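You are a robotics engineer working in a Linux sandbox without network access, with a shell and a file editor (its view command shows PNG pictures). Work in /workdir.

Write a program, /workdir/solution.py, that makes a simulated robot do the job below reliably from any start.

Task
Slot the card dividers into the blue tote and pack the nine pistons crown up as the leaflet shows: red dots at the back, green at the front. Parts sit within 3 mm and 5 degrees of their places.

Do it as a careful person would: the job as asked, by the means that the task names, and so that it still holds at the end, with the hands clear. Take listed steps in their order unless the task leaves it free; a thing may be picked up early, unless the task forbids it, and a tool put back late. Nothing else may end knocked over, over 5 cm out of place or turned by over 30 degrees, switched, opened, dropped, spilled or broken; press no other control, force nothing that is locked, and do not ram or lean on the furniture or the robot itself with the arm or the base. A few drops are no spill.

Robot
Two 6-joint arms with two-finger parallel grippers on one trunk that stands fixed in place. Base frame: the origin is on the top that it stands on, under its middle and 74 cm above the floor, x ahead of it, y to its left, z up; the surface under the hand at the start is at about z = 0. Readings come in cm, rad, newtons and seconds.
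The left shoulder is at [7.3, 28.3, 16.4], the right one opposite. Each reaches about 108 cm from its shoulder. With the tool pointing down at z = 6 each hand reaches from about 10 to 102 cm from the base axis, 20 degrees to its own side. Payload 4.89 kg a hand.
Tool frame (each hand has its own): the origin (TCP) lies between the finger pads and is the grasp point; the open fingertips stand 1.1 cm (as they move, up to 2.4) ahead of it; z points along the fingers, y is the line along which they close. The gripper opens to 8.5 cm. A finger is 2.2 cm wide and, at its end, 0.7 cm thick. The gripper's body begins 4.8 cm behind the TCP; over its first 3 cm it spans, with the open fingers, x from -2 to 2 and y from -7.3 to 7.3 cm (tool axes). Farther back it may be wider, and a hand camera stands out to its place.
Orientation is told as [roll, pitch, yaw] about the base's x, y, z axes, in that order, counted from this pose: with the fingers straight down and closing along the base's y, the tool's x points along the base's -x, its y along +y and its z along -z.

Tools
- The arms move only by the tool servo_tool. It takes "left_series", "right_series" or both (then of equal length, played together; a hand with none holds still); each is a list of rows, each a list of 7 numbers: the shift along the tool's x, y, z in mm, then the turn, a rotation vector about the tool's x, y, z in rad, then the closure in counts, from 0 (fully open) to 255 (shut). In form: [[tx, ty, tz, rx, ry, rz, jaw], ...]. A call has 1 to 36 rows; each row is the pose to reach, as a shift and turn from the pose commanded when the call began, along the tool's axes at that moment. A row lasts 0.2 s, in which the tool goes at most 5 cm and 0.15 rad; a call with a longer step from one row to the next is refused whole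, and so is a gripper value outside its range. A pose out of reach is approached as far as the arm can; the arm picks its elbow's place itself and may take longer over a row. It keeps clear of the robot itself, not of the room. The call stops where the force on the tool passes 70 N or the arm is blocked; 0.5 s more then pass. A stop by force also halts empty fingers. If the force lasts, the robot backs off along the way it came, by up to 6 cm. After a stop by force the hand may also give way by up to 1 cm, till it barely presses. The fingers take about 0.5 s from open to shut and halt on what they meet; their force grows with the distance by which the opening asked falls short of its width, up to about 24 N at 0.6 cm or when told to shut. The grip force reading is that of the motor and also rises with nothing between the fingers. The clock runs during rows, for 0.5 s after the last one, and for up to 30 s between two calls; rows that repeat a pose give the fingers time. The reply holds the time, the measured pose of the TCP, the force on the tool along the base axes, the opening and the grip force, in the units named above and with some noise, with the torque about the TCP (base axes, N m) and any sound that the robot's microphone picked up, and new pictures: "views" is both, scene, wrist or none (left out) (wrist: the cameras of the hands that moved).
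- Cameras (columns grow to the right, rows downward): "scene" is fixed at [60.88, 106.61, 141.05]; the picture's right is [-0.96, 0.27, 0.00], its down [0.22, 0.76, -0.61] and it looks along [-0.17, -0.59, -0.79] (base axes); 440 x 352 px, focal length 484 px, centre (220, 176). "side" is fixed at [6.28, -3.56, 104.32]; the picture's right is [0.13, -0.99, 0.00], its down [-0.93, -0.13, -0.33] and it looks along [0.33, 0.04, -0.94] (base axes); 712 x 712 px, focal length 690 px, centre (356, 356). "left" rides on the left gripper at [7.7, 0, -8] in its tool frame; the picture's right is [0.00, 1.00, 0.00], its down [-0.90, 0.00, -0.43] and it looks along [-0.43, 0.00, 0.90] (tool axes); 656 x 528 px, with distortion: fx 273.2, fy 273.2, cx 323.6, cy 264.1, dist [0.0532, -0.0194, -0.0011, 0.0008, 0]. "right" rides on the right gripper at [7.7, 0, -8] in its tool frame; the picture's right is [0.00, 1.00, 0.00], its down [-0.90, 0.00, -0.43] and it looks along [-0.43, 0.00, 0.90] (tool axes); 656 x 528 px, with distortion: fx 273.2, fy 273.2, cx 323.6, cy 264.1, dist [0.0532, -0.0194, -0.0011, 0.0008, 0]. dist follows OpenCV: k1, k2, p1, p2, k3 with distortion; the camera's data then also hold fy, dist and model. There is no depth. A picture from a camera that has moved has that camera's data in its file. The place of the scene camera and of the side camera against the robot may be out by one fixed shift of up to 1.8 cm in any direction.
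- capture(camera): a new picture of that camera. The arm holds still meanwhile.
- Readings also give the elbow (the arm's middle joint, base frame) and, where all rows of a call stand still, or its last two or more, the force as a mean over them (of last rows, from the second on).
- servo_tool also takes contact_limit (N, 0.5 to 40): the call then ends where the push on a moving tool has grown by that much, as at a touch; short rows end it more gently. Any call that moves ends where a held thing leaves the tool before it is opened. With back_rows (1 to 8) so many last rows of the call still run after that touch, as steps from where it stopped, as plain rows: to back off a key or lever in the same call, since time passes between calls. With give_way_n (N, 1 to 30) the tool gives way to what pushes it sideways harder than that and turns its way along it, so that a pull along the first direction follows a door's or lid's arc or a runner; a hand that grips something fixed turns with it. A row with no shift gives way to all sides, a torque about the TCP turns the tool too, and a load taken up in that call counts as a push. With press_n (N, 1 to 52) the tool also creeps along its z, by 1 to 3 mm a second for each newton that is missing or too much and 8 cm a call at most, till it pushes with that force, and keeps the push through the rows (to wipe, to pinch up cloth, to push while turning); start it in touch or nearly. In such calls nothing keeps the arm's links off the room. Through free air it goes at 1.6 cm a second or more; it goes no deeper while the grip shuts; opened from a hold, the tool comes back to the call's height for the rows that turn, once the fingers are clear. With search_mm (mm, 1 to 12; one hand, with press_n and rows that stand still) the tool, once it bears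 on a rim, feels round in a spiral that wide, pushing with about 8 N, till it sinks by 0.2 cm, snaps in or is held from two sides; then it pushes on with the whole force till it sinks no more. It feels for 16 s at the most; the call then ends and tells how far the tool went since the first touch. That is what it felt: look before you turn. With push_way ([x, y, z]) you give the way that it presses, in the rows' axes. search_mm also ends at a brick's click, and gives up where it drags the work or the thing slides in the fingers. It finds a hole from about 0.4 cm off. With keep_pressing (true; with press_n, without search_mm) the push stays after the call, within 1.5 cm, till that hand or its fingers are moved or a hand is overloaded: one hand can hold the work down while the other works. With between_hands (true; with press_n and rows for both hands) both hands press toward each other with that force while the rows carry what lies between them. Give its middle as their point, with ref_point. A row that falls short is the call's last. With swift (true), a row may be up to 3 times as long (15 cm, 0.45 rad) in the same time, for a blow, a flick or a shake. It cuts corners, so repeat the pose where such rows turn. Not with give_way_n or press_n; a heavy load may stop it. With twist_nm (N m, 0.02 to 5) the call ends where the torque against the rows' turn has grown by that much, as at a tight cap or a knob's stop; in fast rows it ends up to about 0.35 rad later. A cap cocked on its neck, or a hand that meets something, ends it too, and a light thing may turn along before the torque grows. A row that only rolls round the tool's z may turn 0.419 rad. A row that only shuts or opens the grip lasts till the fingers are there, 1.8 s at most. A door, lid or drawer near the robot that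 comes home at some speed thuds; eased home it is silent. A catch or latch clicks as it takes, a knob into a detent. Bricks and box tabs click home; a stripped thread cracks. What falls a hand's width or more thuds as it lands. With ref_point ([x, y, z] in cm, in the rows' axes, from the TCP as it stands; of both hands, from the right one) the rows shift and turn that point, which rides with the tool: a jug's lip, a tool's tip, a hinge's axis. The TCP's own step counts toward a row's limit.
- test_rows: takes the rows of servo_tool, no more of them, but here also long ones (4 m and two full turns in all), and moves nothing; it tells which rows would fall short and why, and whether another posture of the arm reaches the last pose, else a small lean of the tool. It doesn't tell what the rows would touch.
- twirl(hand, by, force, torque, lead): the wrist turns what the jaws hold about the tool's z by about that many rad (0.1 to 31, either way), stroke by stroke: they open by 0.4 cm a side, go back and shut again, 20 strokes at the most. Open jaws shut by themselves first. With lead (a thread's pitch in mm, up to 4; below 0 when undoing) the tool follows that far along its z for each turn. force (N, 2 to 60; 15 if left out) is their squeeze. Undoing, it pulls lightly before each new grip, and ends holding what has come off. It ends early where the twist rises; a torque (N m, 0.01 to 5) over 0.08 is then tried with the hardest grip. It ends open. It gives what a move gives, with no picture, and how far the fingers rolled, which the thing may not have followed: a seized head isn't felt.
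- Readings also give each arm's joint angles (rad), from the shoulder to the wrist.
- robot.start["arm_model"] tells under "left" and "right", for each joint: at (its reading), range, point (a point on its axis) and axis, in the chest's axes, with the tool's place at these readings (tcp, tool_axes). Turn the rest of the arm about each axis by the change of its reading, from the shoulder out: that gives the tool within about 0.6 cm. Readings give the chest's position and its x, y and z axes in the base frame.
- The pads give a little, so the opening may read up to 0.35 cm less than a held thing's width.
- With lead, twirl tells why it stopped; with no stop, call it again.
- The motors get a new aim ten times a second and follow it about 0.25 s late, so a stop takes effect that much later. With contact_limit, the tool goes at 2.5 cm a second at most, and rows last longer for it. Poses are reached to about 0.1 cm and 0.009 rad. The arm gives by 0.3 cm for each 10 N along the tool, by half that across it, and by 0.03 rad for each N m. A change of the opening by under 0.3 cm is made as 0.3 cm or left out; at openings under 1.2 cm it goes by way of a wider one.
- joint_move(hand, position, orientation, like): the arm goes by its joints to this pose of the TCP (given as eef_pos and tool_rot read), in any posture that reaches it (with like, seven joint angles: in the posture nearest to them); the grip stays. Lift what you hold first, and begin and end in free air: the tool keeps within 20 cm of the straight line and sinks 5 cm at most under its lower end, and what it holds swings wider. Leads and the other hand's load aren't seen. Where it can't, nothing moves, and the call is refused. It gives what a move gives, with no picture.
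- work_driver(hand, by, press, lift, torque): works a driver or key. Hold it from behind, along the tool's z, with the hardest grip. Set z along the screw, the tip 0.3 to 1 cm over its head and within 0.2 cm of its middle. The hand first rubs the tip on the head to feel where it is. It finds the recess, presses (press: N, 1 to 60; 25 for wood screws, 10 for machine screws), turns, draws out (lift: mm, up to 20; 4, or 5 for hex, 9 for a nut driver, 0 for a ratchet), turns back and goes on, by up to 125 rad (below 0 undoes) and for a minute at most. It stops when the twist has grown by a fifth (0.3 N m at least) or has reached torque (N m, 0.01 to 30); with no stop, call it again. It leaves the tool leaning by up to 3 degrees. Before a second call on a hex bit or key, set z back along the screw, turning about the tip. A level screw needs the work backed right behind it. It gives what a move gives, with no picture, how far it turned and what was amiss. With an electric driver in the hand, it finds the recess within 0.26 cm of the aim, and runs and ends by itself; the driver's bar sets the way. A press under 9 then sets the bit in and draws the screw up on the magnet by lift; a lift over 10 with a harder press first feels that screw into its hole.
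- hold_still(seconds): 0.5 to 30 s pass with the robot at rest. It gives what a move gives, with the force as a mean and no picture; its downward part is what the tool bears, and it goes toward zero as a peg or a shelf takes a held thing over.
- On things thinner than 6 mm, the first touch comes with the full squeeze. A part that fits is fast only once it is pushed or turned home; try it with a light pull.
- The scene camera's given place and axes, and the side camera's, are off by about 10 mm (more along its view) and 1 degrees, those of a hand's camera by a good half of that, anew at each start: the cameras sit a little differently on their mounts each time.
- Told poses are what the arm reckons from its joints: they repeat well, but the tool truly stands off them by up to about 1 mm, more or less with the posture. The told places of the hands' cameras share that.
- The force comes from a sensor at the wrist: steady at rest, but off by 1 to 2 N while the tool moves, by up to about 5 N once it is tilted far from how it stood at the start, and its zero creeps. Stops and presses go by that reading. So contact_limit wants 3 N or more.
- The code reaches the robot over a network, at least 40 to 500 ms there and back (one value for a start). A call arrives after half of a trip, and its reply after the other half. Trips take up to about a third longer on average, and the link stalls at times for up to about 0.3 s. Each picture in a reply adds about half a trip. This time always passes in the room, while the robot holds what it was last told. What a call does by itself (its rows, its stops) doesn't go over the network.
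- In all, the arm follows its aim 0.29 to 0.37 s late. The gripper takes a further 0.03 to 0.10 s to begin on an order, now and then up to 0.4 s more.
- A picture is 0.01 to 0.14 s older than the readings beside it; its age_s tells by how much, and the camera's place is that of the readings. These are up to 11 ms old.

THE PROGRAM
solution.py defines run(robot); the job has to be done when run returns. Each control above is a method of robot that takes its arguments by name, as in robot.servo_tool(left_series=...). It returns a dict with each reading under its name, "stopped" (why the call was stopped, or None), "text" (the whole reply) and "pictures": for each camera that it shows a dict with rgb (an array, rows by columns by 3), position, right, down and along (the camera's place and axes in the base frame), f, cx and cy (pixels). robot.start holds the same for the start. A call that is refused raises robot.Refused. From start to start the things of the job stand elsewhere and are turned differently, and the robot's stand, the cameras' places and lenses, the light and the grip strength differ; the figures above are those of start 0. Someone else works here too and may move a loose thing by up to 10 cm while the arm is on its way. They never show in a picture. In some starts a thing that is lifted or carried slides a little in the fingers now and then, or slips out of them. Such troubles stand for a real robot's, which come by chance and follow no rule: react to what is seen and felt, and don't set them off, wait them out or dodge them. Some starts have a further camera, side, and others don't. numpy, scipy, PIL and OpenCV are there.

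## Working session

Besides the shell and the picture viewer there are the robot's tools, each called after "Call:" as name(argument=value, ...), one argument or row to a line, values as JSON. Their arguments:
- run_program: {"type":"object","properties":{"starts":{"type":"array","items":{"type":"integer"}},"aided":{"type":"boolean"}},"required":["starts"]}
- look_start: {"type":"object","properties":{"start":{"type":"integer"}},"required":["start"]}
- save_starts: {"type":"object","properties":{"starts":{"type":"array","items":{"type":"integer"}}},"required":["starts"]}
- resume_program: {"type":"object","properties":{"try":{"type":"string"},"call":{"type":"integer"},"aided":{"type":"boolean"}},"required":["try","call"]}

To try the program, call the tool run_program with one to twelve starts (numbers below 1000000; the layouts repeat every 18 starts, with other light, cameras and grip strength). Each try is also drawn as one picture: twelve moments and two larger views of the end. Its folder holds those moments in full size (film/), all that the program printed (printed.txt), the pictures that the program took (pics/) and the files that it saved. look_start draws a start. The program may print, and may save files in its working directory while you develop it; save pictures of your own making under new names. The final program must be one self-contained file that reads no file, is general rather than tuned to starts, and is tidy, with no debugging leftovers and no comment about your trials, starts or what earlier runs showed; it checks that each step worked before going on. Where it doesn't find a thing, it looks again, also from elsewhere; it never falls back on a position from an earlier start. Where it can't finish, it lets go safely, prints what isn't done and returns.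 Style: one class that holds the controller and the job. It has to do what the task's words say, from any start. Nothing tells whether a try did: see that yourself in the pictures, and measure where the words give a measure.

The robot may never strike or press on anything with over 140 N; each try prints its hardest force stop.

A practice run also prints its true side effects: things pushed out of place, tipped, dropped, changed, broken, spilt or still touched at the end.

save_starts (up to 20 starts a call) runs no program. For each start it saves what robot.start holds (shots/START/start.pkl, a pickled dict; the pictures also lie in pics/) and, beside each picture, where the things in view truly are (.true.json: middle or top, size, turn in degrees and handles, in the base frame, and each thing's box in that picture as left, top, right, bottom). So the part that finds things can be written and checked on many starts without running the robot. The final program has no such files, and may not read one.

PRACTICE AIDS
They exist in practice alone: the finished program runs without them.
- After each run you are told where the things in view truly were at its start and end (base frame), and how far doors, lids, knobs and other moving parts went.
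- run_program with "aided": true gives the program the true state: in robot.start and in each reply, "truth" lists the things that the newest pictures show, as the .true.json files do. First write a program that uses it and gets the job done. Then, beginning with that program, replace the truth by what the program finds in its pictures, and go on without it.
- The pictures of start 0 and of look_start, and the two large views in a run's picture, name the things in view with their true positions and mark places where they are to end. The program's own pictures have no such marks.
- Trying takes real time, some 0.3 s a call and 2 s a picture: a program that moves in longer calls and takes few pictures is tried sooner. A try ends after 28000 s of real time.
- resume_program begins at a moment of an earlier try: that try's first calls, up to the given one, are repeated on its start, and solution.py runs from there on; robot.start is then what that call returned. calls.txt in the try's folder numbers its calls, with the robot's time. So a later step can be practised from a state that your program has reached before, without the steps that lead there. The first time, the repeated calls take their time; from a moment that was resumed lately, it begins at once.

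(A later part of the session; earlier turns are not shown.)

```bash
cd /workdir; sed -n 1,480p dev/main.py
```

```text
"""Slot four card dividers into the blue tote and pack nine graded pistons.

Lengths are in cm, angles in rad. A pose is [x, y, z, roll, pitch, yaw]; a hand
with no roll or pitch points straight down. Everything is found with the hand
cameras, whose mounts are first calibrated on the tote's outline.
"""
from itertools import product
from types import SimpleNamespace

import cv2
import numpy as np
from scipy import ndimage
from scipy.optimize import least_squares
from scipy.spatial import ConvexHull
from scipy.spatial.transform import Rotation

# The robot.
SIDE = {"left": 1, "right": -1}
TOOL_AXES = np.array([-1.0, 1.0, -1.0])     # the tool's axes in the hand's upright frame
SHOULDER_Z, UPPER_ARM, FOREARM, WRIST_LINK = 16.4, 42.5, 39.2, 10.0
WRIST_OFFSET = 13.3                         # from the plane of an arm to its tool
WRIST_BEHIND = 24.2                         # from the tool's origin back to the wrist
ELBOW_HOUSING = np.array(list(product((-6.0, 6.0), (-5.0, 19.5))))      # ahead, inward
ELBOW_OVERHANG = 17.0                       # free room behind the table's near edge
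POST_RADIUS = 7.5                           # of an arm's foot and of the pole between them
CAMERA_OFFSET, CAMERA_RISE = 7.7, 8.0
OPENINGS = [0.0, 1.04, 2.12, 4.15, 5.51, 6.23, 7.25, 8.53]
JAW_COUNTS = [255, 225, 190, 130, 90, 70, 40, 0]
TIP_AHEAD = [2.40, 2.41, 2.39, 2.23, 1.99, 1.84, 1.53, 1.08]
WIDE_OPEN = 8.53
FINGER_HALF = 1.1
PITCH_RANGE = (-0.35, 0.9)                  # of a hand near the table; below 0 the camera dips
CARRY_Z = 12.5
CARD_CARRY_Z = 8.8
SURVEY_Z = 38.0
TOUCH = 5.0
ATTEMPTS = 8

# The parts.
TOTE_HALF, WALL_HALF, RIM_HALF, RIM_Z, FLOOR_Z = 9.85, 9.65, 10.15, 3.8, 0.4
CELL = 6.4
CARD_HALF, CARD_HEIGHT, CARD_THICK, CARD_REST_Z = 9.4, 3.4, 0.3, 4.0
PISTON_RADIUS, PISTON_HEIGHT, DOT_RADIUS = 2.8, 4.8, 1.85
RING_DEPTH, RING_PITCH = 1.2, 0.48                      # middle ring groove under the crown
REST_HALF = np.array([CARD_HALF, 8.0])
LEAFLET_HEIGHT, LEAFLET_SLOPE = 26.5, 0.36
DOT_PLAY = [0.5, 0.1, 0.3, 0.005, 0.05, 0]              # how far a held piston may shift

# The leaflet's order: two dividers from front to back, two across, then the rows.
SLOTS = list(product((True, False), (-CELL / 2, CELL / 2)))
ROWS = {"red": CELL, "yellow": 0.0, "green": -CELL}     # along the tote, front to back
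CELLS = list(product(ROWS.values(), (-CELL, 0.0, CELL)))

# Hue range, least saturation and the channel weights that set a colour off from grey.
COLOURS = {
    "blue": (207, 240, 0.30, (-1, 0, 1)),
    "print": (195, 240, 0.18, (-1, 0, 1)),
    "card": (17, 43, 0.28, (1, 0, -1)),
    "red": (-20, 14, 0.28, (1, -1, 0)),
    "yellow": (40, 64, 0.28, (0.5, 0.5, -1)),
    "green": (100, 160, 0.28, (-1, 1, 0)),
}


def wrap(angle, period=2 * np.pi):
    return (angle + period / 2) % period - period / 2


def bearing(angle):
    return np.array([np.cos(angle), np.sin(angle)])


def level(xy, z, yaw=0.0):
    return np.array([xy[0], xy[1], z, 0.0, 0.0, yaw])


def matrix(pose):
    frame = np.eye(4)
    frame[:3, :3] = Rotation.from_euler("xyz", pose[3:]).as_matrix()
    frame[:3, 3] = pose[:3]
    return frame


def pose_of(frame):
    return np.r_[frame[:3, 3], Rotation.from_matrix(frame[:3, :3]).as_euler("xyz")]


def transform(frame, points):
    return np.asarray(points, float) @ frame[:3, :3].T + frame[:3, 3]


def tip_ahead(opening):
    return np.interp(opening, OPENINGS, TIP_AHEAD)


def hand_outline(opening):
    """Points on the fingers, the gripper, its camera and the wrist, in the hand's frame."""
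    pad, tip = opening / 2, -tip_ahead(opening)
    slices = [(0, FINGER_HALF, pad, tip), (0, FINGER_HALF, pad + 0.7, tip),
              (0, FINGER_HALF, pad + 0.9, tip + 1.8), (0, FINGER_HALF, pad + 1.2, tip + 3.6),
              (0, 1.4, pad + 2.4, tip + 4.6), (0, 2.0, 5.6 + 0.2 * opening, 4.8),
              (0, 2.0, 5.6 + 0.2 * opening, 7.8), (0, 3.5, 3.5, 11.0), (0, 3.5, 3.5, 16.0),
              (0, 6.0, 6.0, 21.0), (0, 6.0, 6.0, 28.0), (-CAMERA_OFFSET, 2.3, 2.3, CAMERA_RISE - 1),
              (-CAMERA_OFFSET, 2.3, 2.3, CAMERA_RISE + 3)]
    return np.array([[x + a * half_x, b * half_y, z] for x, half_x, half_y, z in slices
                     for a in (-1, 0, 1) for b in (-1, 1)])


def rounded_square(half, radius, z):
    return [[*((half - radius) * np.sqrt(2) * bearing((k + 0.5) * np.pi / 2)
               + radius * bearing((k + j / 3) * np.pi / 2)), z]
            for k in range(4) for j in range(4)]


# Convex outlines. The origin is the middle of the tote's foot (x towards its back),
# of a divider's top edge (x along it), and of a piston's crown.
TOTE_SHAPE = np.array(rounded_square(RIM_HALF, 0.7, RIM_Z) + rounded_square(RIM_HALF, 0.7, 3.5)
                      + rounded_square(TOTE_HALF, 0.4, 0.0))
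CARD_SHAPE = np.array([[end * (CARD_HALF - inset), face * CARD_THICK / 2, -drop]
                       for end in (-1, 1) for face in (-1, 1)
                       for inset, drop in ((0.25, 0), (0, 0.25), (0, CARD_HEIGHT - 0.25),
                                           (0.25, CARD_HEIGHT))])
DOT_SHAPE = np.array([[*(DOT_RADIUS * bearing(k * np.pi / 24)), 0.0] for k in range(48)])


class TotePacker:
    """Drives one arm at a time while the other waits folded up over its base."""

    def __init__(self, robot):
        self.robot = robot
        self.state = robot.start
        self.base = {hand: np.array(robot.start["arm_model"][hand]["point"][0][:2])
                     for hand in SIDE}
        self.jaw = {hand: 0 for hand in SIDE}
        self.hand = "left"
        self.mounts = {}
        # The table's near x and right y: just beyond the arms' feet until more is seen.
        self.edges = self.base["right"] - 10.5
        self.tote = None
        self.leaflet = None
        self.pistons = []
        self.rest = None
        self.held = None
        self.lost_at = None
        self.random = np.random.default_rng(0)
        self.slotted = []
        self.packed = set()

    # ------------------------------------------------------------------ motion

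    def heading(self, xy, hand=None):
        """Direction of an arm's plane when its wrist is over xy."""
        hand = hand or self.hand
        dx, dy = xy[:2] - self.base[hand]
        swing = np.arcsin(min(1.0, WRIST_OFFSET / np.hypot(dx, dy)))
        return np.arctan2(dy, dx) + SIDE[hand] * swing

    def has_room(self, pose, hand=None):
        """Whether the arm spans this pose with its elbow clear of the shelf and the wall."""
        hand = hand or self.hand
        frame = matrix(pose)
        wrist = frame[:3, 3] + WRIST_BEHIND * frame[:3, 2]
        ahead = bearing(self.heading(wrist, hand))
        leftward = np.array([-ahead[1], ahead[0], 0.0])
        link = np.cross(leftward, frame[:3, 2])
        joint = wrist - WRIST_LINK * link / np.linalg.norm(link) - [*self.base[hand], SHOULDER_Z]
        out, rise = joint[:2] @ ahead, joint[2]
        span = np.hypot(out, rise)
        if not 19.0 < span < UPPER_ARM + FOREARM - 0.7 or rise + SHOULDER_Z < 13.0:
            return False
        lift = np.arctan2(rise, out) + np.arccos(
            (UPPER_ARM ** 2 + span ** 2 - FOREARM ** 2) / (2 * UPPER_ARM * span))
        housing = self.base[hand] + (ELBOW_HOUSING + [UPPER_ARM * np.cos(lift), 0]) @ [
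            ahead, -SIDE[hand] * leftward[:2]]
        if hand == "left":
            return housing[:, 0].min() > self.edges[0] - ELBOW_OVERHANG
        return housing[:, 1].min() > self.edges[1]

    def headroom(self, points):
        """How far these points stay from the wall and the leaflet."""
        x, y, z = points.T
        gaps = y - self.edges[1]
        if self.leaflet is not None:
            foot, right, left = self.leaflet
            gaps = np.minimum(gaps, np.max([foot + LEAFLET_SLOPE * z - x, right - y, y - left,
                                            z - LEAFLET_HEIGHT], axis=0))
        return gaps.min()

    def clearance(self, points, but=None):
        """How far these points stay from all that is known to stand on the table, but one piston."""
        z = points[:, 2]
        gaps = [np.maximum(self.off_tote(points), z - RIM_Z)]
        if self.rest is not None:
            local = transform(np.linalg.inv(matrix(self.rest)), points)
            gaps.append(np.maximum((np.abs(local[:, :2]) - REST_HALF).max(axis=1), z - CARD_REST_Z))
        columns = [(p.pose, PISTON_RADIUS) for p in self.pistons if p is not but]
        columns += [(self.in_tote(*cell, FLOOR_Z + PISTON_HEIGHT), PISTON_RADIUS)
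                    for cell in self.packed]
        columns += [(level(xy, 99.0), POST_RADIUS) for xy in (*self.base.values(), (0.0, 0.0))]
        for top, radius in columns:
            gaps.append(np.maximum(np.linalg.norm(points[:, :2] - top[:2], axis=1) - radius,
                                   z - top[2]))
        return min(np.min(gaps), self.headroom(points))

    def unwound(self, pose):
        """The pose with its yaw counted the way the last wrist joint can turn."""
        pose = np.array(pose, float)
        heading = self.heading(pose)
        pose[5] = heading + wrap(pose[5] - heading)
        return pose

    def pose(self):
        return self.unwound([*self.state[self.hand + "_eef_pos"],
                             *self.state[self.hand + "_tool_rot"]])

    def opening(self):
        return self.state[self.hand + "_opening"]

    def path(self, waypoints):
        """Poses, one a row, that ease from each waypoint to the next."""
        here, poses = self.pose(), []
        for goal in map(self.unwound, waypoints):
            step = goal - here
            count = int(max(np.linalg.norm(step[:3]) / 3.0, np.linalg.norm(step[3:]) / 0.09)) + 2
            shares = np.arange(1, count + 1) / count
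            poses += [here + step * s * s * (3 - 2 * s) for s in shares] + [goal]
            here = goal
        return poses

    def series(self, poses):
        """The rows that take the working hand through these poses."""
        back = np.linalg.inv(matrix(self.pose()))
        rows = []
        for pose in poses:
            step = back @ matrix(pose)
            turn = Rotation.from_matrix(step[:3, :3]).as_rotvec()
            row = np.r_[10 * step[:3, 3] * TOOL_AXES, turn * TOOL_AXES]
            rows.append(row.tolist() + [self.jaw[self.hand]])
        return {self.hand + "_series": rows}

    def set_jaw(self, opening):
        self.jaw[self.hand] = int(round(np.interp(opening, OPENINGS, JAW_COUNTS)))

    def can_reach(self, *waypoints):
        poses = self.path(waypoints)
        if not all(self.has_room(pose) and abs(pose[5] - self.heading(pose)) < 2.9
                   for pose in poses[1:]):
            return False
        outline = hand_outline(self.opening())
        gaps = [self.headroom(transform(matrix(pose), outline)) for pose in poses]
        if min(gaps) < min(gaps[0] - 0.2, 0.0):
            return False
        picks = np.unique(np.linspace(0, len(poses) - 1, 30).round().astype(int))
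        reply = self.robot.test_rows(**self.series([poses[k] for k in picks]))
        return "fall short" not in reply["text"]

    def go(self, *waypoints, opening=None):
        """Move through free air and check that the hand arrived."""
        if opening is not None:
            self.set_jaw(opening)
        poses = self.path(waypoints)
        poses.append(poses[-1])
        while poses:
            turned = np.abs(np.array(poses)[:36, 5] - self.pose()[5]) > 2.8
            count = int(np.argmax(turned)) if turned.any() else 36
            self.state = self.robot.servo_tool(**self.series(poses[:count]))
            if self.state["stopped"]:
                raise RuntimeError(f"a move was stopped: {self.state['stopped']}")
            poses = poses[count:]
        miss = self.pose() - self.unwound(waypoints[-1])
        if np.linalg.norm(miss[:3]) > 0.6 or np.abs(wrap(miss[3:])).max() > 0.04:
            raise RuntimeError(f"the {self.hand} hand fell short of its goal")

    def go_to_any(self, goals, opening=None):
        """Go to the first of these poses to which the arm has a way; return it, or None."""
        here = self.pose()
        for goal in filter(self.has_room, goals):
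            hub = np.r_[self.hub(max(min(here[2], goal[2]), CARRY_Z))[:3], goal[3:]]
            for way in ([goal], [hub, goal]):
                if self.can_reach(*way):
                    self.go(*way, opening=opening)
                    return goal
        return None

    def travel(self, *goals, opening=None):
        goal = self.go_to_any(goals, opening)
        if goal is None:
            raise RuntimeError(f"the {self.hand} arm has no way to {np.round(goals[0][:3])}")
        return goal

    def feel(self, *waypoints, step=0.2, force=TOUCH):
        """Move slowly through the waypoints but stop at a touch; tell whether there was one."""
        here, poses = self.pose(), []
        for goal in map(self.unwound, waypoints):
            way = goal - here
            count = max(np.linalg.norm(way[:3]) / step, np.linalg.norm(way[3:]) / 0.03)
            count = int(min(count + 1, 36 // len(waypoints) - 1))
            poses += [here + way * min(1.0, k / count) for k in range(1, count + 2)]
            here = goal
        self.state = self.robot.servo_tool(**self.series(poses), contact_limit=force)
        return bool(self.state["stopped"])

    def work_jaw(self, opening):
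        self.set_jaw(opening)
        self.state = self.robot.servo_tool(**{
            self.hand + "_series": [[0, 0, 0, 0, 0, 0, self.jaw[self.hand]]] * 3})

    def raised(self, z, pose=None):
        pose = self.pose() if pose is None else np.array(pose, float)
        pose[2] = max(pose[2], z)
        return pose

    def hub(self, z):
        """A pose in which the working arm is well stretched out over the table."""
        xy = np.array([43.0, 16.0 * SIDE[self.hand]])
        return level(xy, z, self.heading(xy))

    def park(self):
        """Stand the working arm up, with its shoulder turned away from the table."""
        heading = -1.2 * SIDE[self.hand]
        xy = (self.base[self.hand] + 20 * bearing(heading)
              + WRIST_OFFSET * bearing(heading - SIDE[self.hand] * np.pi / 2))
        self.travel(self.hub(SURVEY_Z), opening=WIDE_OPEN)
        self.go(self.hub(62.0), level(xy, 72.0, heading))

    def use(self, hand):
        """Make this hand the working one."""
        if hand != self.hand:
            self.park()
            self.hand = hand
            self.go(self.hub(62.0), self.hub(SURVEY_Z))
        if hand not in self.mounts:
            self.calibrate()

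    def hand_with_room(self, poses):
        """The working hand if it has room for all of these poses, else the other one."""
        for hand in sorted(SIDE, key=lambda hand: hand != self.hand):
            if all(self.has_room(pose, hand) for pose in poses):
                return hand
        raise RuntimeError(f"neither arm has room at {np.round(poses[0][:3])}")

    # ------------------------------------------------------------------ vision

    def look(self):
        """A white-balanced picture from the working hand."""
        picture = self.robot.capture(camera=self.hand)["pictures"][self.hand]
        rgb = picture["rgb"].astype(np.float32)
        pixels = rgb[::4, ::4].reshape(-1, 3)
        top = pixels.max(axis=1)
        grey = pixels[(top > 70) & (top < 245) & (pixels.min(axis=1) > 0.72 * top)]
        if len(grey) > 100:
            rgb /= np.median(grey / grey.mean(axis=1, keepdims=True), axis=0)
        told = np.eye(4)
        axes = np.array([picture["right"], picture["down"], picture["along"]]).T
        told[:3, :3] = Rotation.from_matrix(axes).as_matrix()
        told[:3, 3] = picture["position"]
        lens = np.array([[picture["f"], 0, picture["cx"] - 0.5],
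                         [0, picture.get("fy", picture["f"]), picture["cy"] - 0.5], [0, 0, 1]])
        return SimpleNamespace(
            rgb=rgb, hsv=cv2.cvtColor(cv2.GaussianBlur(rgb, (0, 0), 0.6), cv2.COLOR_RGB2HSV),
            shade=np.log(rgb.mean(axis=2) + 10),
            lens=lens, dist=np.array(picture.get("dist", np.zeros(5)), float), told=told,
            camera=told @ matrix(self.mounts.get(self.hand, np.zeros(6))), hand=matrix(self.pose()))

    @staticmethod
    def project(view, points):
        local = (np.asarray(points, float) - view.camera[:3, 3]) @ view.camera[:3, :3]
        x, y = (local[:, :2] / np.maximum(local[:, 2:], 0.1)).T
        k1, k2, p1, p2, k3 = view.dist
        r2 = np.minimum(x * x + y * y, 3.0)
        radial = 1 + r2 * (k1 + r2 * (k2 + r2 * k3))
        bent = np.c_[x * radial + 2 * p1 * x * y + p2 * (r2 + 2 * x * x),
                     y * radial + 2 * p2 * x * y + p1 * (r2 + 2 * y * y)]
        return bent * np.diag(view.lens)[:2] + view.lens[:2, 2]

    @staticmethod
    def sample(image, pixels):
        return ndimage.map_coordinates(image, [pixels[..., 1], pixels[..., 0]], order=1,
                                       mode="nearest")

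    @staticmethod
    def in_picture(view, pixels, margin=3):
        size = np.array(view.rgb.shape[1::-1])
        return ((pixels >= margin) & (pixels <= size - 1 - margin)).all(axis=-1)

    @staticmethod
    def mask(view, colour):
        low, high, saturation, _ = COLOURS[colour]
        return (((view.hsv[..., 0] - low) % 360 <= high - low) & (view.hsv[..., 1] > saturation)
                & (view.hsv[..., 2] > 32)).astype(np.float32)

    @staticmethod
    def tint(view, colour):
        return view.rgb @ np.float32(COLOURS[colour][3])

    def blobs(self, view, colour, z, gap, beside_tote=False):
        """Patches of a colour as points on the level z; those within the gap are joined."""
        rows, columns = np.nonzero(self.mask(view, colour))
        if len(rows) < 20:
            return []
        flat = cv2.undistortPoints(np.c_[columns, rows].astype(float)[:, None], view.lens,
                                   view.dist)[:, 0]
        rays = np.c_[flat, np.ones(len(flat))] @ view.camera[:3, :3].T
        rays = rays[rays[:, 2] < -0.2]
        points = view.camera[:2, 3] + rays[:, :2] * (z - view.camera[2, 3]) / rays[:, 2:]
        points = points[(points[:, 0] > -5) & (np.abs(points) < 70).all(axis=1)]
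        if beside_tote:
            points = points[self.off_tote(points) > 0]
        cells = ((points + 70) * 5).astype(int)
        grid = np.zeros((700, 700), np.uint8)
        grid[cells[:, 0], cells[:, 1]] = 1
        width = int(gap * 5) + 1
        labels = ndimage.label(cv2.dilate(grid, np.ones((width, width), np.uint8)),
                               np.ones((3, 3)))[0][cells[:, 0], cells[:, 1]]
        found = [points[labels == k] for k in np.nonzero(np.bincount(labels) >= 20)[0]]
        return sorted(found, key=len, reverse=True)

    @staticmethod
    def box(points):
        """Middle, length, width and direction of the least rectangle round the points."""
        middle, (length, width), degrees = cv2.minAreaRect(points.astype(np.float32))
        if width > length:
            length, width, degrees = width, length, degrees + 90
        return np.array(middle), length, width, wrap(np.radians(degrees), np.pi)

    def trace(self, view, shape, colour, frame, reach):
        """Find the colour's edge within reach (pixels) of the outline of a placed shape.

        Returns the outline's points that have an edge (in the shape's frame), the edge's
        pixels and outward normals, and the number of points that were in the picture.
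        """
        offsets = transform(frame, shape) - view.camera[:3, 3]
        ring = ConvexHull(offsets[:, :2] / -offsets[:, 2:]).vertices
        points, along = [], []
        for start, end in zip(shape[ring], shape[np.roll(ring, -1)]):
            count = int(np.linalg.norm(end - start) / 0.3) + 1
            points += [start + (end - start) * (k + 0.5) / count for k in range(count)]
            along += [(end - start) * 0.01 / count] * count
        points = np.array(points)
        pixels = self.project(view, transform(frame, points))
        tangents = self.project(view, transform(frame, points + along)) - pixels
        normals = tangents[:, ::-1] * [-1, 1] / np.linalg.norm(tangents, axis=1, keepdims=True)
        shown = self.in_picture(view, pixels)

        steps = np.arange(-reach - 2, reach + 2.1, 0.5)
        member = self.sample(self.mask(view, colour),
                             pixels[:, None] + steps[:, None] * normals[:, None]) > 0.5
        runs = np.lib.stride_tricks.sliding_window_view(member, 8, axis=1)
        edges = runs[..., 1:4].all(axis=2) & ~runs[..., 4:].any(axis=2)
        distances = np.where(edges, steps[3:-4] + 0.25, np.inf)
        shift = distances[np.arange(len(points)), np.abs(distances).argmin(axis=1)]
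        good = shown & np.isfinite(shift)
        points, normals = points[good], normals[good]
        pixels = pixels[good] + shift[good, None] * normals

        tint, window = self.tint(view, colour), np.linspace(-2, 2, 9)
        for _ in range(3):
            profile = self.sample(tint, pixels[:, None] + window[:, None] * normals[:, None])
            contrast = profile[:, 0] - profile[:, -1]
            filled = (profile - profile[:, -1:]) / np.maximum(contrast, 1)[:, None]
            inside = (filled[:, 1:] + filled[:, :-1]).sum(axis=1) / 4
            pixels = pixels + np.clip(inside - 2, -1, 1)[:, None] * normals
        good = (contrast > 12) & self.in_picture(view, pixels)
        return points[good], pixels[good], normals[good], int(shown.sum())

    def misfit(self, view, frame, traced):
        points, pixels, normals, _ = traced
        return ((self.project(view, transform(frame, points)) - pixels) * normals).sum(axis=1)

    def fit(self, view, shape, colour, pose, spread, reach=10, parent=np.eye(4)):
        """Fit a shape's pose (within the parent frame) to its outline in the picture.

        spread tells how far each part of the pose may be off; 0 holds it fixed. Returns the
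        pose, the outline's points that match, and their share of those in the picture.
        """
        spread = np.array(spread, float)
        free = np.diag(spread)[:, spread > 0]
        change = np.zeros(free.shape[1])
        for within in (reach, reach / 2, 3, 2):
            traced = self.trace(view, shape, colour, parent @ matrix(pose + free @ change), within)
```

```bash
cd /workdir; sed -n 480,991p dev/main.py
```

```text
            traced = self.trace(view, shape, colour, parent @ matrix(pose + free @ change), within)
            if len(traced[0]) < 8:
                return pose, traced[0][:0], 0.0

            def misses(c):
                return self.misfit(view, parent @ matrix(pose + free @ c), traced)

            change = least_squares(lambda c: np.r_[misses(c), 0.3 * c], change, loss="cauchy",
                                   f_scale=within / 5, max_nfev=25).x
        matched = traced[0][np.abs(misses(change)) < 0.8]
        return pose + free @ change, matched, len(matched) / traced[3]

    def search(self, score, poses, spread):
        """Improve the best of many poses by random steps; return the winner and its score."""
        scores = score(poses)
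        for turn in range(25):
            best = np.argsort(-scores)[:max(10, int(400 * 0.8 ** turn))]
            shape = (len(best), 8000 // len(best), 6)
            steps = (self.random.normal(size=shape) * spread * 0.93 ** turn
                     * self.random.uniform(0.05, 1, shape[:2] + (1,)))
            steps[:, 0] = 0
            tries = poses[best, None] + steps
            scores = score(tries.reshape(-1, 6)).reshape(shape[:2])
            poses, scores = tries[np.arange(len(best)), scores.argmax(axis=1)], scores.max(axis=1)
        return poses[scores.argmax()], scores.max()

    # ------------------------------------------------------------- finding things

    def off_tote(self, points):
        """How far these points lie outside the tote's rim."""
        local = (np.asarray(points)[..., :2] - self.tote[:2]) @ matrix(self.tote)[:2, :2]
        return np.abs(local).max(axis=-1) - RIM_HALF

    def in_tote(self, x, y, z=0.0, yaw=0.0):
        return pose_of(matrix(self.tote) @ matrix(level((x, y), z, yaw)))

    def fit_tote(self, view):
        pose, matched, _ = self.fit(view, TOTE_SHAPE, "blue", self.tote, [2, 2, 0, 0, 0, 0.2], 14)
        sides = (np.abs(matched[:, :2]) > TOTE_HALF - 0.1).sum(axis=0)
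        if sides.min() < 25:
            return False
        self.tote = pose
        return True

    def spot_tote(self, view):
        """Find the tote anywhere in the picture, keeping what is known of its front."""
        for points in self.blobs(view, "blue", RIM_Z, 0.6)[:4]:
            middle, length, width, yaw = self.box(points)
            if 2 * RIM_HALF - 2 < width and length < 2 * RIM_HALF + 4:
                known = 0.0 if self.tote is None else self.tote[5]
                self.tote = level(middle, 0.0, known + wrap(yaw - known, np.pi / 2))
                return True
        return False

    def overviews(self):
        """Pictures of the table from above, the middle first."""
        for x, y, pitch in ((38, 0, 0.3), (42, -18, 0.75), (42, -24, 0.2), (42, 28, 0.3)):
            if self.go_to_any([np.array([x + dx, y, SURVEY_Z, 0, pitch, 0])
                               for dx in (0, 6, -6)]) is not None:
                yield self.look()

    def search_tote(self):
        if not any(self.spot_tote(view) for view in self.overviews()):
            raise RuntimeError("the tote is not in sight")

    def view_tote(self, poses):
        """Measure the tote from one of the poses that poses() gives; follow it if it has moved."""
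        for _ in range(4):
            goal = self.travel(*poses())
            view = self.look()
            before = self.tote
            if self.fit_tote(view) and np.linalg.norm(self.tote[:2] - before[:2]) < 0.6:
                return view, goal
            if self.tote is before:
                self.go(self.raised(CARRY_Z + 8))
                if not self.spot_tote(self.look()):
                    self.search_tote()
                    self.travel(*(self.raised(CARRY_Z + 8, pose) for pose in poses()))
        raise RuntimeError("the tote's outline is not clear")

    def over_tote(self):
        return [level(self.tote[:2] + [ahead, 0], CARRY_Z + 6) for ahead in (3, 7, 11)]

    def looking_in(self, pose):
        """The pose shifted so that the camera is over the inside of the tote."""
        eye = transform(matrix(pose), [-CAMERA_OFFSET, 0, CAMERA_RISE])
        local = transform(np.linalg.inv(matrix(self.tote)), eye)[:2]
        return pose + level(self.in_tote(*np.clip(local, -9, 9))[:2] - eye[:2], 0.0)

    def calibrate(self):
        """Find how the working hand's camera really sits, from several views of the tote."""
        for _ in range(3):
            self.search_tote()
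            views = []
            for ahead, z, yaw in ((3, 34, 0), (0, 19, 1.5), (6, 16, 0), (0, 19, -1.5)):
                poses = [level(self.tote[:2] + [ahead + dx, 0], z, yaw) for dx in (0, 4, 8)]
                if self.go_to_any(poses, WIDE_OPEN) is not None:
                    views.append(self.look())
            if len(views) < 3:
                continue
            mount, tote = np.zeros(6), self.tote
            for reach in (40, 20, 6, 2):
                traces = [self.trace(view, TOTE_SHAPE, "blue", matrix(tote), reach)
                          for view in views]

                def misses(x):
                    for view in views:
                        view.camera = view.told @ matrix(x[:6])
                    frame = matrix(level(x[6:8], 0.0, x[8]))
                    return [self.misfit(view, frame, t) for view, t in zip(views, traces)]

                x = least_squares(lambda x: np.concatenate(misses(x) + [x[:3] / 3, x[3:6] * 30]),
                                  np.r_[mount, tote[[0, 1, 5]]], loss="cauchy", f_scale=reach / 4,
                                  x_scale=[1, 1, 1, 0.05, 0.05, 0.05, 1, 1, 0.1], max_nfev=40).x
                mount, tote, left = x[:6], level(x[6:8], 0.0, x[8]), misses(x)
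            if all((np.abs(m) < 1).sum() > 0.5 * t[3] > 50 for m, t in zip(left, traces)):
                self.mounts[self.hand], self.tote = mount, tote
                return
        raise RuntimeError(f"the {self.hand} camera could not be calibrated")

    def find_front(self):
        """Turn the tote's frame so that its front is the wall that bears the label."""
        for quarter in (0, 2, 1, 3) * 2:
            def facing():
                yaw = self.tote[5] + quarter * np.pi / 2
                eye = self.tote[:2] - (TOTE_HALF + 8) * bearing(yaw)
                return [np.array([*(eye + CAMERA_OFFSET * bearing(yaw + turn)), 18.0, 0, pitch,
                                  yaw + turn])
                        for pitch, turn in product((0, -0.25), (0, 0.8, -0.8, 1.5, -1.5))]

            try:
                view, _ = self.view_tote(facing)
            except RuntimeError:
                continue
            wall = self.tote + [0, 0, 0, 0, 0, quarter * np.pi / 2]
            saturations = []
            for span in (np.linspace(-2.5, 2.5, 21), np.r_[-8:-5:0.3, 5:8:0.3]):
                spots = [[-TOTE_HALF, y, z] for y in span for z in (1.2, 1.5, 1.8)]
                pixels = self.project(view, transform(matrix(wall), spots))
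                saturations.append(np.median(self.sample(view.hsv[..., 1], pixels)))
            if saturations[0] < 0.5 * saturations[1] and saturations[1] > 0.15:
                self.tote = wall
                return
        raise RuntimeError("the tote's FRONT label is not in sight")

    def see_pistons(self, view):
        """The pistons that stand on the table or in a cell of the tote in this picture."""
        found = []
        for colour, z in product(ROWS, (PISTON_HEIGHT, FLOOR_Z + PISTON_HEIGHT)):
            for points in self.blobs(view, colour, z, 0.3):
                middle, length, width, _ = self.box(points)
                inside = self.off_tote(middle) < 0
                if inside != (z > PISTON_HEIGHT) or not (
                        1.2 * DOT_RADIUS < width <= length < 2.4 * DOT_RADIUS):
                    continue
                pose, _, share = self.fit(view, DOT_SHAPE, colour, level(middle, z),
                                          [1, 1, 0, 0, 0, 0], 6)
                cells = [cell for cell in CELLS
                         if np.linalg.norm(pose[:2] - self.in_tote(*cell)[:2]) < 0.7]
                if share > 0.6 and inside == bool(cells):
                    found.append(SimpleNamespace(colour=colour, pose=pose, cell=[*cells, None][0]))
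        return found

    def note_pistons(self, view):
        """Bring the packed and the loose pistons up to date; return the loose ones in view."""
        seen = self.see_pistons(view)
        packed = [p for p in seen if p.cell and p.cell[0] == ROWS[p.colour]]
        self.packed |= {p.cell for p in packed}
        loose = [p for p in seen if not any(p is q for q in packed)]
        self.pistons = loose + [p for p in self.pistons if all(
            np.linalg.norm(p.pose[:2] - q.pose[:2]) > 4 for q in seen)]
        return loose

    def note_rest(self, view):
        """Note where the dividers stand outside the tote."""
        for points in self.blobs(view, "card", CARD_REST_Z, 3.4, beside_tote=True):
            middle, length, width, yaw = self.box(points)
            if 2 * CARD_HALF - 2 < length < 2 * CARD_HALF + 3 and width < 15:
                self.rest = level(middle, CARD_REST_Z, yaw)
                return

    def note_leaflet(self, view):
        """Note the leaflet's foot and sides, from the lowest of the blue totes printed on it."""
        for points in self.blobs(view, "print", 2.0, 6.0, beside_tote=True):
            points = points[(points[:, 0] > self.tote[0] + RIM_HALF + 4)
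                            & (np.abs(points[:, 1] - self.tote[1]) < 38)]
            if len(points) > 100:
                foot = np.percentile(points[:, 0], 0.5)
                sides = points[points[:, 0] < foot + 4, 1]
                if np.ptp(sides) > 28:
                    self.leaflet = np.array([foot - 2.0, sides.min() - 2.5, sides.min() + 42.5])

    def note_edges(self, view):
        """Note how far bare table is seen behind the stand and to its right."""
        for axis, strip in enumerate((np.arange(-30, -9), np.arange(22, 50))):
            for _ in range(40):
                spots = np.zeros((len(strip), 3))
                spots[:, axis], spots[:, 1 - axis] = self.edges[axis] - 1.0, strip
                pixels = self.project(view, spots)
                bare = self.in_picture(view, pixels) & (self.sample(view.hsv[..., 1], pixels) < 0.055)
                if bare.mean() < 0.6:
                    break
                self.edges[axis] -= 0.5

    def survey(self):
        """Look over the whole table for the tote, the loose pistons and the rest."""
        self.pistons = []
        for view in self.overviews():
            if not self.fit_tote(view) and self.spot_tote(view):
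                self.fit_tote(view)
            self.note_edges(view)
            self.note_leaflet(view)
            self.note_pistons(view)
            self.note_rest(view)

    def see_dividers(self, view):
        """The dividers that stand in the rest, and whether their notches point up."""
        found = []
        tint = self.tint(view, "card")
        for points in self.blobs(view, "card", CARD_REST_Z, 0.8, beside_tote=True):
            middle, length, width, yaw = self.box(points)
            if abs(length - 2 * CARD_HALF) > 1.5 or width > 3.5:
                continue
            across = bearing(yaw + np.pi / 2)
            across *= np.sign((middle - view.camera[:2, 3]) @ across)
            guess = level(middle + across * (width - CARD_THICK) / 2, CARD_REST_Z, yaw)
            pose, _, share = self.fit(view, CARD_SHAPE, "card", guess, [1, 1, 0, 0.02, 0, 0.1], 5)
            if share < 0.4:
                continue

            def edge_tint(places):
                pixels = self.project(view, transform(matrix(pose), [[x, 0, 0] for x in places]))
                return self.sample(tint, pixels)

            plain = np.median(edge_tint(np.linspace(-7, 7, 29)))
            dips = [edge_tint(np.linspace(-0.5, 0.5, 21) + x).min() for x in (-CELL / 2, CELL / 2)]
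            found.append(SimpleNamespace(pose=pose, notches_up=max(dips) < 0.72 * plain))
        return found

    # ------------------------------------------------------------------ handling

    def holding(self):
        return self.held is not None and abs(self.opening() - self.held.width) < 0.2

    def fit_held(self, view, spread):
        """The pose in the hand that fits the held part's outline."""
        held = self.held
        pose, matched, _ = self.fit(view, held.shape, held.colour, held.pose, spread, 14, view.hand)
        if not self.holding() or len(matched) < 28:
            raise RuntimeError("the part is not between the fingers as it should be")
        return pose

    def hand_for(self, goal):
        """The hand's pose that puts the held part at the goal."""
        return pose_of(matrix(goal) @ np.linalg.inv(matrix(self.held.pose)))

    def take(self, part, shape, colour, width):
        """Shut the fingers on the part at this pose, and check the grip."""
        self.work_jaw(0.0 if width < 1 else width - 1.2)
        view = self.look()
        sits = pose_of(np.linalg.inv(view.hand) @ matrix(part)) * [1, 0, 1, 1, 1, 1]
        self.held = SimpleNamespace(pose=sits, shape=shape, colour=colour, width=width,
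                                    taken_at=self.pose())
        try:
            self.held.pose = self.fit_held(view, [0.5, 0.1, 0, 0, 0, 0.01 if width < 1 else 0])
        except RuntimeError:
            self.let_go(width + 1.5)
            raise
        return view

    def let_go(self, opening):
        self.work_jaw(opening)
        self.held = None
        self.go(self.raised(CARRY_Z))

    def put_back(self):
        """Set the held part down where it was taken."""
        self.travel(self.raised(CARRY_Z, self.held.taken_at))
        self.feel(self.held.taken_at, step=0.3)
        self.let_go(self.held.width + 1.3)

    def seat(self, goal):
        """Feel the held part down to the goal; return by how much it stays above it."""
        seated = self.hand_for(goal)
        for force in (TOUCH, 2 * TOUCH):
            self.feel(seated - [0, 0, 0.4, 0, 0, 0], step=0.15, force=force)
            proud = self.pose()[2] - seated[2]
            if not 0.1 < proud < 0.8:
                break
        return proud

    def recover(self):
        """After a mishap: rise clear, with the part if it is still in the fingers."""
        self.state = self.robot.hold_still(seconds=0.5)
        if self.held is not None and not self.holding():
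            self.let_go(self.held.width + 1.0)
        self.go(self.raised(CARD_CARRY_Z if self.held and self.held.width < 1 else CARRY_Z))

    def persist(self, step, *arguments):
        """Try a step of the job until it has worked."""
        for attempt in range(ATTEMPTS):
            try:
                return step(*arguments)
            except RuntimeError as trouble:
                if attempt == ATTEMPTS - 1:
                    raise
                print(f"Trying again: {trouble}.")
                self.recover()

    # ------------------------------------------------------------------ dividers

    def pick_divider(self, notches_up):
        if self.rest is None:
            self.survey()
        if self.rest is None:
            raise RuntimeError("no divider is in sight")
        self.travel(*(level(self.rest[:2] + ahead * bearing(self.rest[5]), 16.0, self.rest[5])
                      for ahead in (2, 5, 8, 11)), opening=WIDE_OPEN)
        dividers = [d.pose for d in self.see_dividers(self.look()) if d.notches_up == notches_up]
        if not dividers:
            self.rest = None
            raise RuntimeError("no divider of that kind is in the rest")
        card = min(dividers, key=self.off_tote)

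        def grasp(z):
            return level(card[:2] - bearing(card[5]), z, card[5])

        self.use(self.hand_with_room([grasp(CARRY_Z), grasp(CARD_REST_Z)]))
        self.travel(grasp(CARD_CARRY_Z), opening=1.8)
        card, matched, _ = self.fit(self.look(), CARD_SHAPE, "card", card,
                                    [0.3, 0.3, 0, 0.02, 0, 0.03], 8)
        if len(matched) < 40 or self.feel(grasp(CARD_REST_Z - 0.3), step=0.3):
            raise RuntimeError("the divider is no longer where it was")
        self.take(card, CARD_SHAPE, "card", CARD_THICK)
        self.go(self.raised(CARD_CARRY_Z))

    def square_divider(self, turn):
        """Stand the held divider on a wall of the tote, so that it sits true in the fingers."""
        def above_walls():
            walls = [self.in_tote(*(WALL_HALF * bearing(turn + side)), RIM_Z + CARD_HEIGHT, turn)
                     for side in (np.pi / 2, -np.pi / 2)]
            for wall in walls:
                wall[5] = self.heading(wall) + wrap(wall[5] - self.heading(wall), np.pi)
            walls.sort(key=lambda wall: np.linalg.norm(wall[:2] - self.pose()[:2]))
            return [self.raised(CARD_CARRY_Z, self.hand_for(wall)) for wall in walls]

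        view, above = self.view_tote(above_walls)
        self.held.pose = self.fit_held(view, [0.5, 0.1, 0, 0, 0, 0.01])
        above = min(above_walls(), key=lambda pose: np.linalg.norm(pose - above))
        touched = self.feel(above - [0, 0, 3.5, 0, 0, 0], step=0.15, force=2 * TOUCH)
        card = pose_of(matrix(self.pose()) @ matrix(self.held.pose))
        if not touched or not self.holding():
            raise RuntimeError("the divider did not come to stand on the tote's wall")
        card[2], card[4] = RIM_Z + CARD_HEIGHT, 0.0
        self.held.pose = pose_of(np.linalg.inv(matrix(self.pose())) @ matrix(card))
        self.go(self.pose() + [0, 0, 0.8, 0, 0, 0])
        return card[5]

    def slanted(self, goal, depth, inward, pitch):
        """The hand's pose with the divider's near lower corner this deep under the rim."""
        corner = np.array([-CARD_HALF, 0, -CARD_HEIGHT, 0, 0, 0])
        shifted = corner + [inward, 0, RIM_Z - FLOOR_Z - depth, 0, pitch, 0]
        return self.hand_for(pose_of(matrix(goal) @ matrix(shifted) @ matrix(-corner)))

    def slot_divider(self, lengthwise, offset):
        """Put one end into its groove, bring the other end down, and push the divider home."""
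        if self.held is None:
            self.pick_divider(notches_up=lengthwise)
        turn = 0.0 if lengthwise else np.pi / 2
        yaw = self.square_divider(turn)

        def slot():
            goal = self.in_tote(*((0.0, offset) if lengthwise else (offset, 0.0)),
                                FLOOR_Z + CARD_HEIGHT, turn)
            goal[5] = yaw + wrap(goal[5] - yaw, np.pi)
            return goal

        view, _ = self.view_tote(lambda: [self.slanted(slot(), -1.0, 0.25, 0.0)])
        self.held.pose = self.fit_held(view, [0.5, 0.1, 0, 0, 0, 0.01])
        goal = slot()
        self.go(self.slanted(goal, -0.5, 0.25, -0.08))
        if (self.feel(self.slanted(goal, 0.8, 0.25, -0.08), self.slanted(goal, 0.8, 0.0, -0.08),
                      self.slanted(goal, 0.8, -0.08, 0.0), force=1.6 * TOUCH)
                or self.seat(goal - level(0.04 * bearing(goal[5]), 0.0)) > 0.25):
            raise RuntimeError("the divider jammed")
        self.let_go(1.6)
        view = self.look()
        self.fit_tote(view)
        found, matched, _ = self.fit(view, CARD_SHAPE, "card", slot(), [0.1, 0.2, 0, 0, 0, 0.02], 6)
        if len(matched) < 30 or np.linalg.norm(found[:2] - slot()[:2]) > 0.3:
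            raise RuntimeError("the divider is not in its grooves")
        self.slotted.append((lengthwise, offset))

    # ------------------------------------------------------------------- pistons

    def grasps(self, piston, hand):
        """Poses in which this hand can take the piston by the top of its flank, the best first."""
        xy = piston.pose[:2]
        others = np.array([p.pose[:2] for p in self.pistons if p is not piston] + [[1e3, 0]])
        posts = np.array([*self.base.values(), [2.0, 0.0]])
        options = []
        for lean, yaw in product((0.0, 0.25, -0.25), np.arange(-np.pi, np.pi, np.pi / 12)):
            fingers = np.array([xy + bearing(yaw) * a + bearing(yaw + np.pi / 2) * b
                                for a in (-FINGER_HALF, FINGER_HALF) for b in (-4.4, 4.4)])
            room = min(np.linalg.norm(fingers[:, None] - others, axis=2).min() - PISTON_RADIUS,
                       self.off_tote(fingers).min() + 0.8)
            bulk = np.array([xy - 9.5 * bearing(yaw), xy + 7.3 * bearing(yaw + np.pi / 2),
                             xy - 7.3 * bearing(yaw + np.pi / 2)])
            berth = min(np.linalg.norm(bulk[:, None] - posts, axis=2).min(),
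                        bulk[:, 1].min() - self.edges[1] + 8.0)
            cost = (abs(wrap(yaw - self.heading(self.tote, hand))) * 0.3 - min(room, 2.0)
                    - 0.5 * min(berth, 14.0) + 40 * abs(lean))
            tips = level(xy, piston.pose[2] - 1.2 + FINGER_HALF * abs(lean), yaw)
            tips[4] = lean
            ahead = np.interp(2 * PISTON_RADIUS, OPENINGS, TIP_AHEAD)
            grasp = pose_of(matrix(tips) @ matrix(level((0, 0), ahead)))
            if (room > 0.3 and abs(wrap(yaw - self.heading(xy, hand))) < 2.7
                    and self.has_room(grasp, hand) and self.has_room(self.raised(CARRY_Z, grasp), hand)):
                options.append((cost, grasp))
        return [pose for _, pose in sorted(options, key=lambda option: option[0])]

    def pick_piston(self, colour):
        if not any(p.colour == colour for p in self.pistons):
            self.survey()
        options = [(piston, hand, self.grasps(piston, hand))
                   for piston in self.pistons if piston.colour == colour for hand in SIDE]
        options = [option for option in options if option[2]]
        if not options:
            self.pistons = []
            raise RuntimeError(f"no {colour} piston stands where a hand can take it")
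        piston, hand, grasps = min(options, key=lambda option: (
            abs(option[2][0][4]) > 0.1, option[1] != self.hand, self.off_tote(option[0].pose)))
        self.use(hand)
        self.pistons = [p for p in self.pistons if p is not piston]
        above = self.travel(*(self.raised(CARRY_Z, grasp) for grasp in grasps), opening=7.2)
        seen = [p for p in self.note_pistons(self.look()) if p.colour == colour
                and np.linalg.norm(p.pose[:2] - piston.pose[:2]) < 1]
        if not seen:
            raise RuntimeError(f"the {colour} piston is no longer where it was")
        grasp = min(grasps, key=lambda grasp: np.linalg.norm(self.raised(CARRY_Z, grasp) - above))
        grasp[:2] += seen[0].pose[:2] - piston.pose[:2]
        if self.feel(grasp, step=0.4):
            raise RuntimeError("a finger met something on its way down")
        view = self.take(level(seen[0].pose, PISTON_HEIGHT, grasp[5]), DOT_SHAPE, colour,
                         2 * PISTON_RADIUS)
        self.pistons = [p for p in self.pistons if p is not seen[0]]
        self.held.bias = self.fit_held(view, DOT_PLAY) - self.held.pose
        self.go(self.raised(CARRY_Z))

    def note_packed(self, view):
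        """Note the pistons that stand in their cells in this picture."""
        for piston in self.see_pistons(view, FLOOR_Z + PISTON_HEIGHT):
            for cell in CELLS:
                if np.linalg.norm(piston.pose[:2] - self.in_tote(*cell)[:2]) < 0.4:
                    self.packed[cell] = piston.colour

    def pack_piston(self, colour):
        if self.held is None:
            self.pick_piston(colour)
        free = [cell for cell in CELLS if cell[0] == ROWS[colour] and cell not in self.packed]
        free.sort(key=lambda cell: -np.linalg.norm(self.in_tote(*cell)[:2] - self.held.taken_at[:2]))

        def places():
            goals = [self.in_tote(*cell, FLOOR_Z + PISTON_HEIGHT, np.pi / 4) for cell in free]
            for goal in goals:
                goal[5] = self.heading(goal) + wrap(goal[5] - self.heading(goal), np.pi / 2)
            return goals

        def lookouts():
            return [self.looking_in(self.raised(CARRY_Z, self.hand_for(goal))) for goal in places()]

        view, above = self.view_tote(lookouts)
        choice = np.argmin(np.linalg.norm(np.array(lookouts()) - above, axis=1))
        cell, goal = free[choice], places()[choice]
        self.held.pose = self.fit_held(view, DOT_PLAY) - self.held.bias
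        self.go(self.raised(CARRY_Z, self.hand_for(goal)))
        for shift in ((0, 0), (0.25, 0), (0, 0.25), (-0.25, 0), (0, -0.25)):
            self.go(self.hand_for(goal) + level(shift, RIM_Z - FLOOR_Z + 1.8))
            if self.seat(goal + level(shift, 0.0)) < 1.0:
                break
        else:
            raise RuntimeError("the piston jammed")
        self.let_go(6.5)
        view = self.look()
        self.fit_tote(view)
        self.note_packed(view)
        if self.packed.get(cell) != colour:
            raise RuntimeError("the piston is not in its cell")

    # ----------------------------------------------------------------------- job

    def prepare(self):
        for self.hand in SIDE:
            self.go(self.raised(SURVEY_Z))
        self.park()
        self.hand = "left"
        self.persist(self.calibrate)
        self.survey()
        self.persist(self.find_front)

    def run(self):
        self.prepare()
        for slot in SLOTS:
            self.persist(self.slot_divider, *slot)
        for colour in ROWS:
            for _ in range(3):
                self.persist(self.pack_piston, colour)
        self.travel(self.hub(SURVEY_Z))


def run(robot):
    TotePacker(robot).run()
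```

```bash
cd /workdir; cat dev/t17.py; cat dev/replay.py; cat dev/sum.py; cat dev/t15.py; cat dev/e20.py; ls runs
```

```text
import sys,time; sys.path.insert(0,'dev')
from replay import *
from scipy.spatial.transform import Rotation
rng=np.random.default_rng(0)
def ring_contrast(self, view, poses):
    axes = Rotation.from_euler("xyz", poses[:, 3:]).as_matrix()[:, :, 2]
    side = np.cross(axes, view.camera[:3, 3] - poses[:, :3])
    side /= np.linalg.norm(side, axis=1, keepdims=True)
    arc = np.linspace(-0.9, 0.9, 7)[:, None, None, None]
    steps = np.arange(-3, 4)[:, None, None] * 0.24
    points = (poses[:, :3] + steps * axes + 2.8 * (np.cos(arc) * np.cross(side, axes) + np.sin(arc) * side))
    shade = self.sample(view.shade, self.project(view, points.reshape(-1, 3))).reshape(7, 7, -1)
    dips = np.minimum(shade[:, :-1:2], shade[:, 2::2]) - shade[:, 1::2]
    return np.clip(dips / 0.1, -1, 1).mean(axis=(0, 1))
def find(P,views,place,known,N=12000):
    for v in views: v.shade=np.log(v.rgb.mean(axis=2)+10)
    def score(poses):
        s=sum(np.maximum(ring_contrast(P,v,poses),0) for v in views)/len(views)
        for k in known: s[np.linalg.norm(poses[:,:2]-k,axis=1)<4]=0
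        s[(poses[:,2]<1)|(poses[:,2]>9)]=0
        return s
    # seeds
    C=np.c_[place+rng.uniform(-14,14,(200000,2)),rng.uniform(1,6,200000)]
    busy=[]
    for v in views:
        b=cv2.blur(np.minimum(cv2.morphologyEx(cv2.GaussianBlur(v.shade,(0,0),0.7),cv2.MORPH_BLACKHAT,np.ones((5,5))),0.15)*(v.hsv[...,1]<0.3)*(v.hsv[...,2]>40),(21,21))
        busy.append(P.sample(b,P.project(v,C)))
    busy=np.sort(busy,axis=0)[1 if len(views)>2 else 0]
    for k in known: busy[np.linalg.norm(C[:,:2]-k,axis=1)<4.5]=0
    C=C[np.argsort(-busy)[:8000]]; C=C[rng.integers(len(C),size=60000)]+rng.normal(size=(60000,3))*0.4
    pitch=np.where(rng.random(len(C))<0.6,np.pi/2,rng.uniform(0,np.pi/2,len(C))**2/(np.pi/2))
    seeds=np.c_[C,np.zeros(len(C)),pitch,rng.uniform(-np.pi,np.pi,len(C))]
    sc=score(seeds); o=np.argsort(-sc)[:400]; seeds,sc=seeds[o],sc[o]
    spread=np.array([0.6,0.6,0.6,0.15,0.15,0.15])
    for k in range(25):
        tries=np.repeat(seeds,N//len(seeds),axis=0); tries=tries+rng.normal(size=tries.shape)*spread*rng.uniform(0.05,1,(len(tries),1))*0.93**k
        ts=score(tries).reshape(len(seeds),-1); b=ts.argmax(axis=1); better=ts.max(axis=1)>sc
        seeds[better]=tries.reshape(len(seeds),-1,6)[np.arange(len(seeds)),b][better]; sc=np.maximum(sc,ts.max(axis=1))
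        o=np.argsort(-sc)[:max(10,int(len(seeds)*0.8))]; seeds,sc=seeds[o],sc[o]
    return seeds[0],sc[0],[round(float(ring_contrast(P,v,seeds[:1])[0]),2) for v in views]
if __name__=='__main__':
  for run,place in (('013_start9',(41.2,-39.5)),('014_start10',(18.6,-30.1))):
    P,caps,view=load(run); V=[view(c) for c in caps]
    known=[np.array(t['centre'][:2]) for c in caps for t in c.r['truth'] if 'dot' in t['name'] and t['tilt']<5]; known=np.unique(known,axis=0)
    lying=[t['centre'] for t in caps[0].r['truth'] if 'dot' in t['name'] and t['tilt']>5][0]; print(lying)
    for tri in ((0,1,2),(0,3,4),(3,5,7),(1,4,5),(2,6,7)):
        t=time.time(); p,s,e=find(P,[V[k] for k in tri],np.array(place),known); a=M.matrix(p)[:3,2]
        print(tri,p[:3],a,round(s,2),e,round(time.time()-t,1))
        p,s,e=find(P,[V[k] for k in tri],np.array(place),list(known)+[np.array(lying[:2])]); print('     without it',p[:3],round(s,2),e)
# offline helper: rebuild views of a run
import sys, glob, json, pickle, importlib.util, numpy as np, cv2
from types import SimpleNamespace as NS
np.set_printoptions(precision=3, suppress=True, linewidth=200)
spec=importlib.util.spec_from_file_location('main','/workdir/dev/main.py'); M=importlib.util.module_from_spec(spec); spec.loader.exec_module(M)
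def load(run):
    run=run if run.startswith(('runs','/')) else '/workdir/runs/'+run
    log=pickle.load(open(run+'/log.pkl','rb')); files=sorted((f for f in glob.glob(run+'/pics/*.png') if not f.split('/')[-1].startswith('000')),key=lambda f:int(f.split('/')[-1].split('_')[0]))
    caps=[]; st=None
    for n,name,kw,r in log:
        if name=='capture': caps.append(NS(n=n,hand=kw['camera'],r=r,st=st,file=files[len(caps)]))
        elif name!='test_rows': st=r
    mounts={}
    import re
    for l in open(run+('/debug.txt' if glob.glob(run+'/debug.txt') else '/printed.txt')):
        m=re.search(r'calibrate: (\w+) \[([^\]]*)\]',l)
        if m: mounts[m[1]]=np.array(m[2].split(),float)
    import os
    if os.path.exists(run+'/snaps.pkl'):
        sn=pickle.load(open(run+'/snaps.pkl','rb'))
        if sn: mounts={**pickle.loads(sn[max(sn)])['mounts'],**mounts}
    start=pickle.load(open('/workdir/shots/0/start.pkl','rb'))
    P=M.TotePacker(NS(start=start)); P.mounts=mounts
    def view(c):
        pic=dict(c.r['pictures'][c.hand]); pic['rgb']=cv2.imread(c.file)[:,:,::-1]
        P.robot.capture=lambda camera:{'pictures':{c.hand:pic}}; P.hand=c.hand; P.state=c.st
        if 'sn' in dir() or os.path.exists(run+'/snaps.pkl'):
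            k=[k for k in sn if k<c.n]
            if k:
                d=pickle.loads(sn[max(k)]); P.tote=d['tote']; P.edges=d['edges']; P.snap=d
        return P.look()
    return P,caps,view
import sys,glob,re
# short digest of debug.txt files
for d in sys.argv[1:]:
    L=open(d+'/debug.txt').read().split('\n'); print('==',d)
    nt=sum(l.startswith('   test') for l in L)
    for l in L:
        if l.startswith('PRINT') or l.startswith('   !!') or 'ODD' in l or 'SOUND' in l or l.startswith('RuntimeError') or 'Error' in l: print('  ',l.strip()[:230])
        m=re.search(r'fit_held.*err \[([^\]]*)\]',l)
        if m and max(abs(float(x)) for x in m[1].split())>0.24: print('  ',l.strip()[:200])
    print('   failed tests',nt)
import sys; sys.path.insert(0,'dev')
from replay import *
run=sys.argv[1]; lo,hi=int(sys.argv[2]),int(sys.argv[3])
P,caps,view=load('runs/'+run)
print(' '.join(c.file for c in caps if lo<=c.n<=hi))
def experiment(P):
    P.go(P.raised(20),opening=WIDE_OPEN); here=P.pose()
    for dx,dy,z,dyaw,pitch in ((0,0,20,0,0),(5,0,20,-0.8,0),(8,-4,16,-0.8,0),(4,6,22,0.5,0),(-5,5,22,0.3,0),(10,0,22,-0.8,0.4),(4,-4,14,0,0),(-6,4,18,1,0)):
        if P.go_to_any([np.array([here[0]+dx,here[1]+dy,z,0,pitch,here[5]+dyaw])]) is not None: P.look()
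002_start6
003_start0
004_start0
005_start0
006_start0
007_start0
007_start1
008_start1
008_start2
008_start3
008_start4
008_start5
008_start6
008_start7
008_start8
009_start1
010_start0
011_start5
011_start8
012_start10
012_start11
012_start12
012_start13
012_start14
012_start15
012_start16
012_start17
012_start9
013_start9
014_start10
015_start13
016_start13
017_start13
018_start13
019_start13
```

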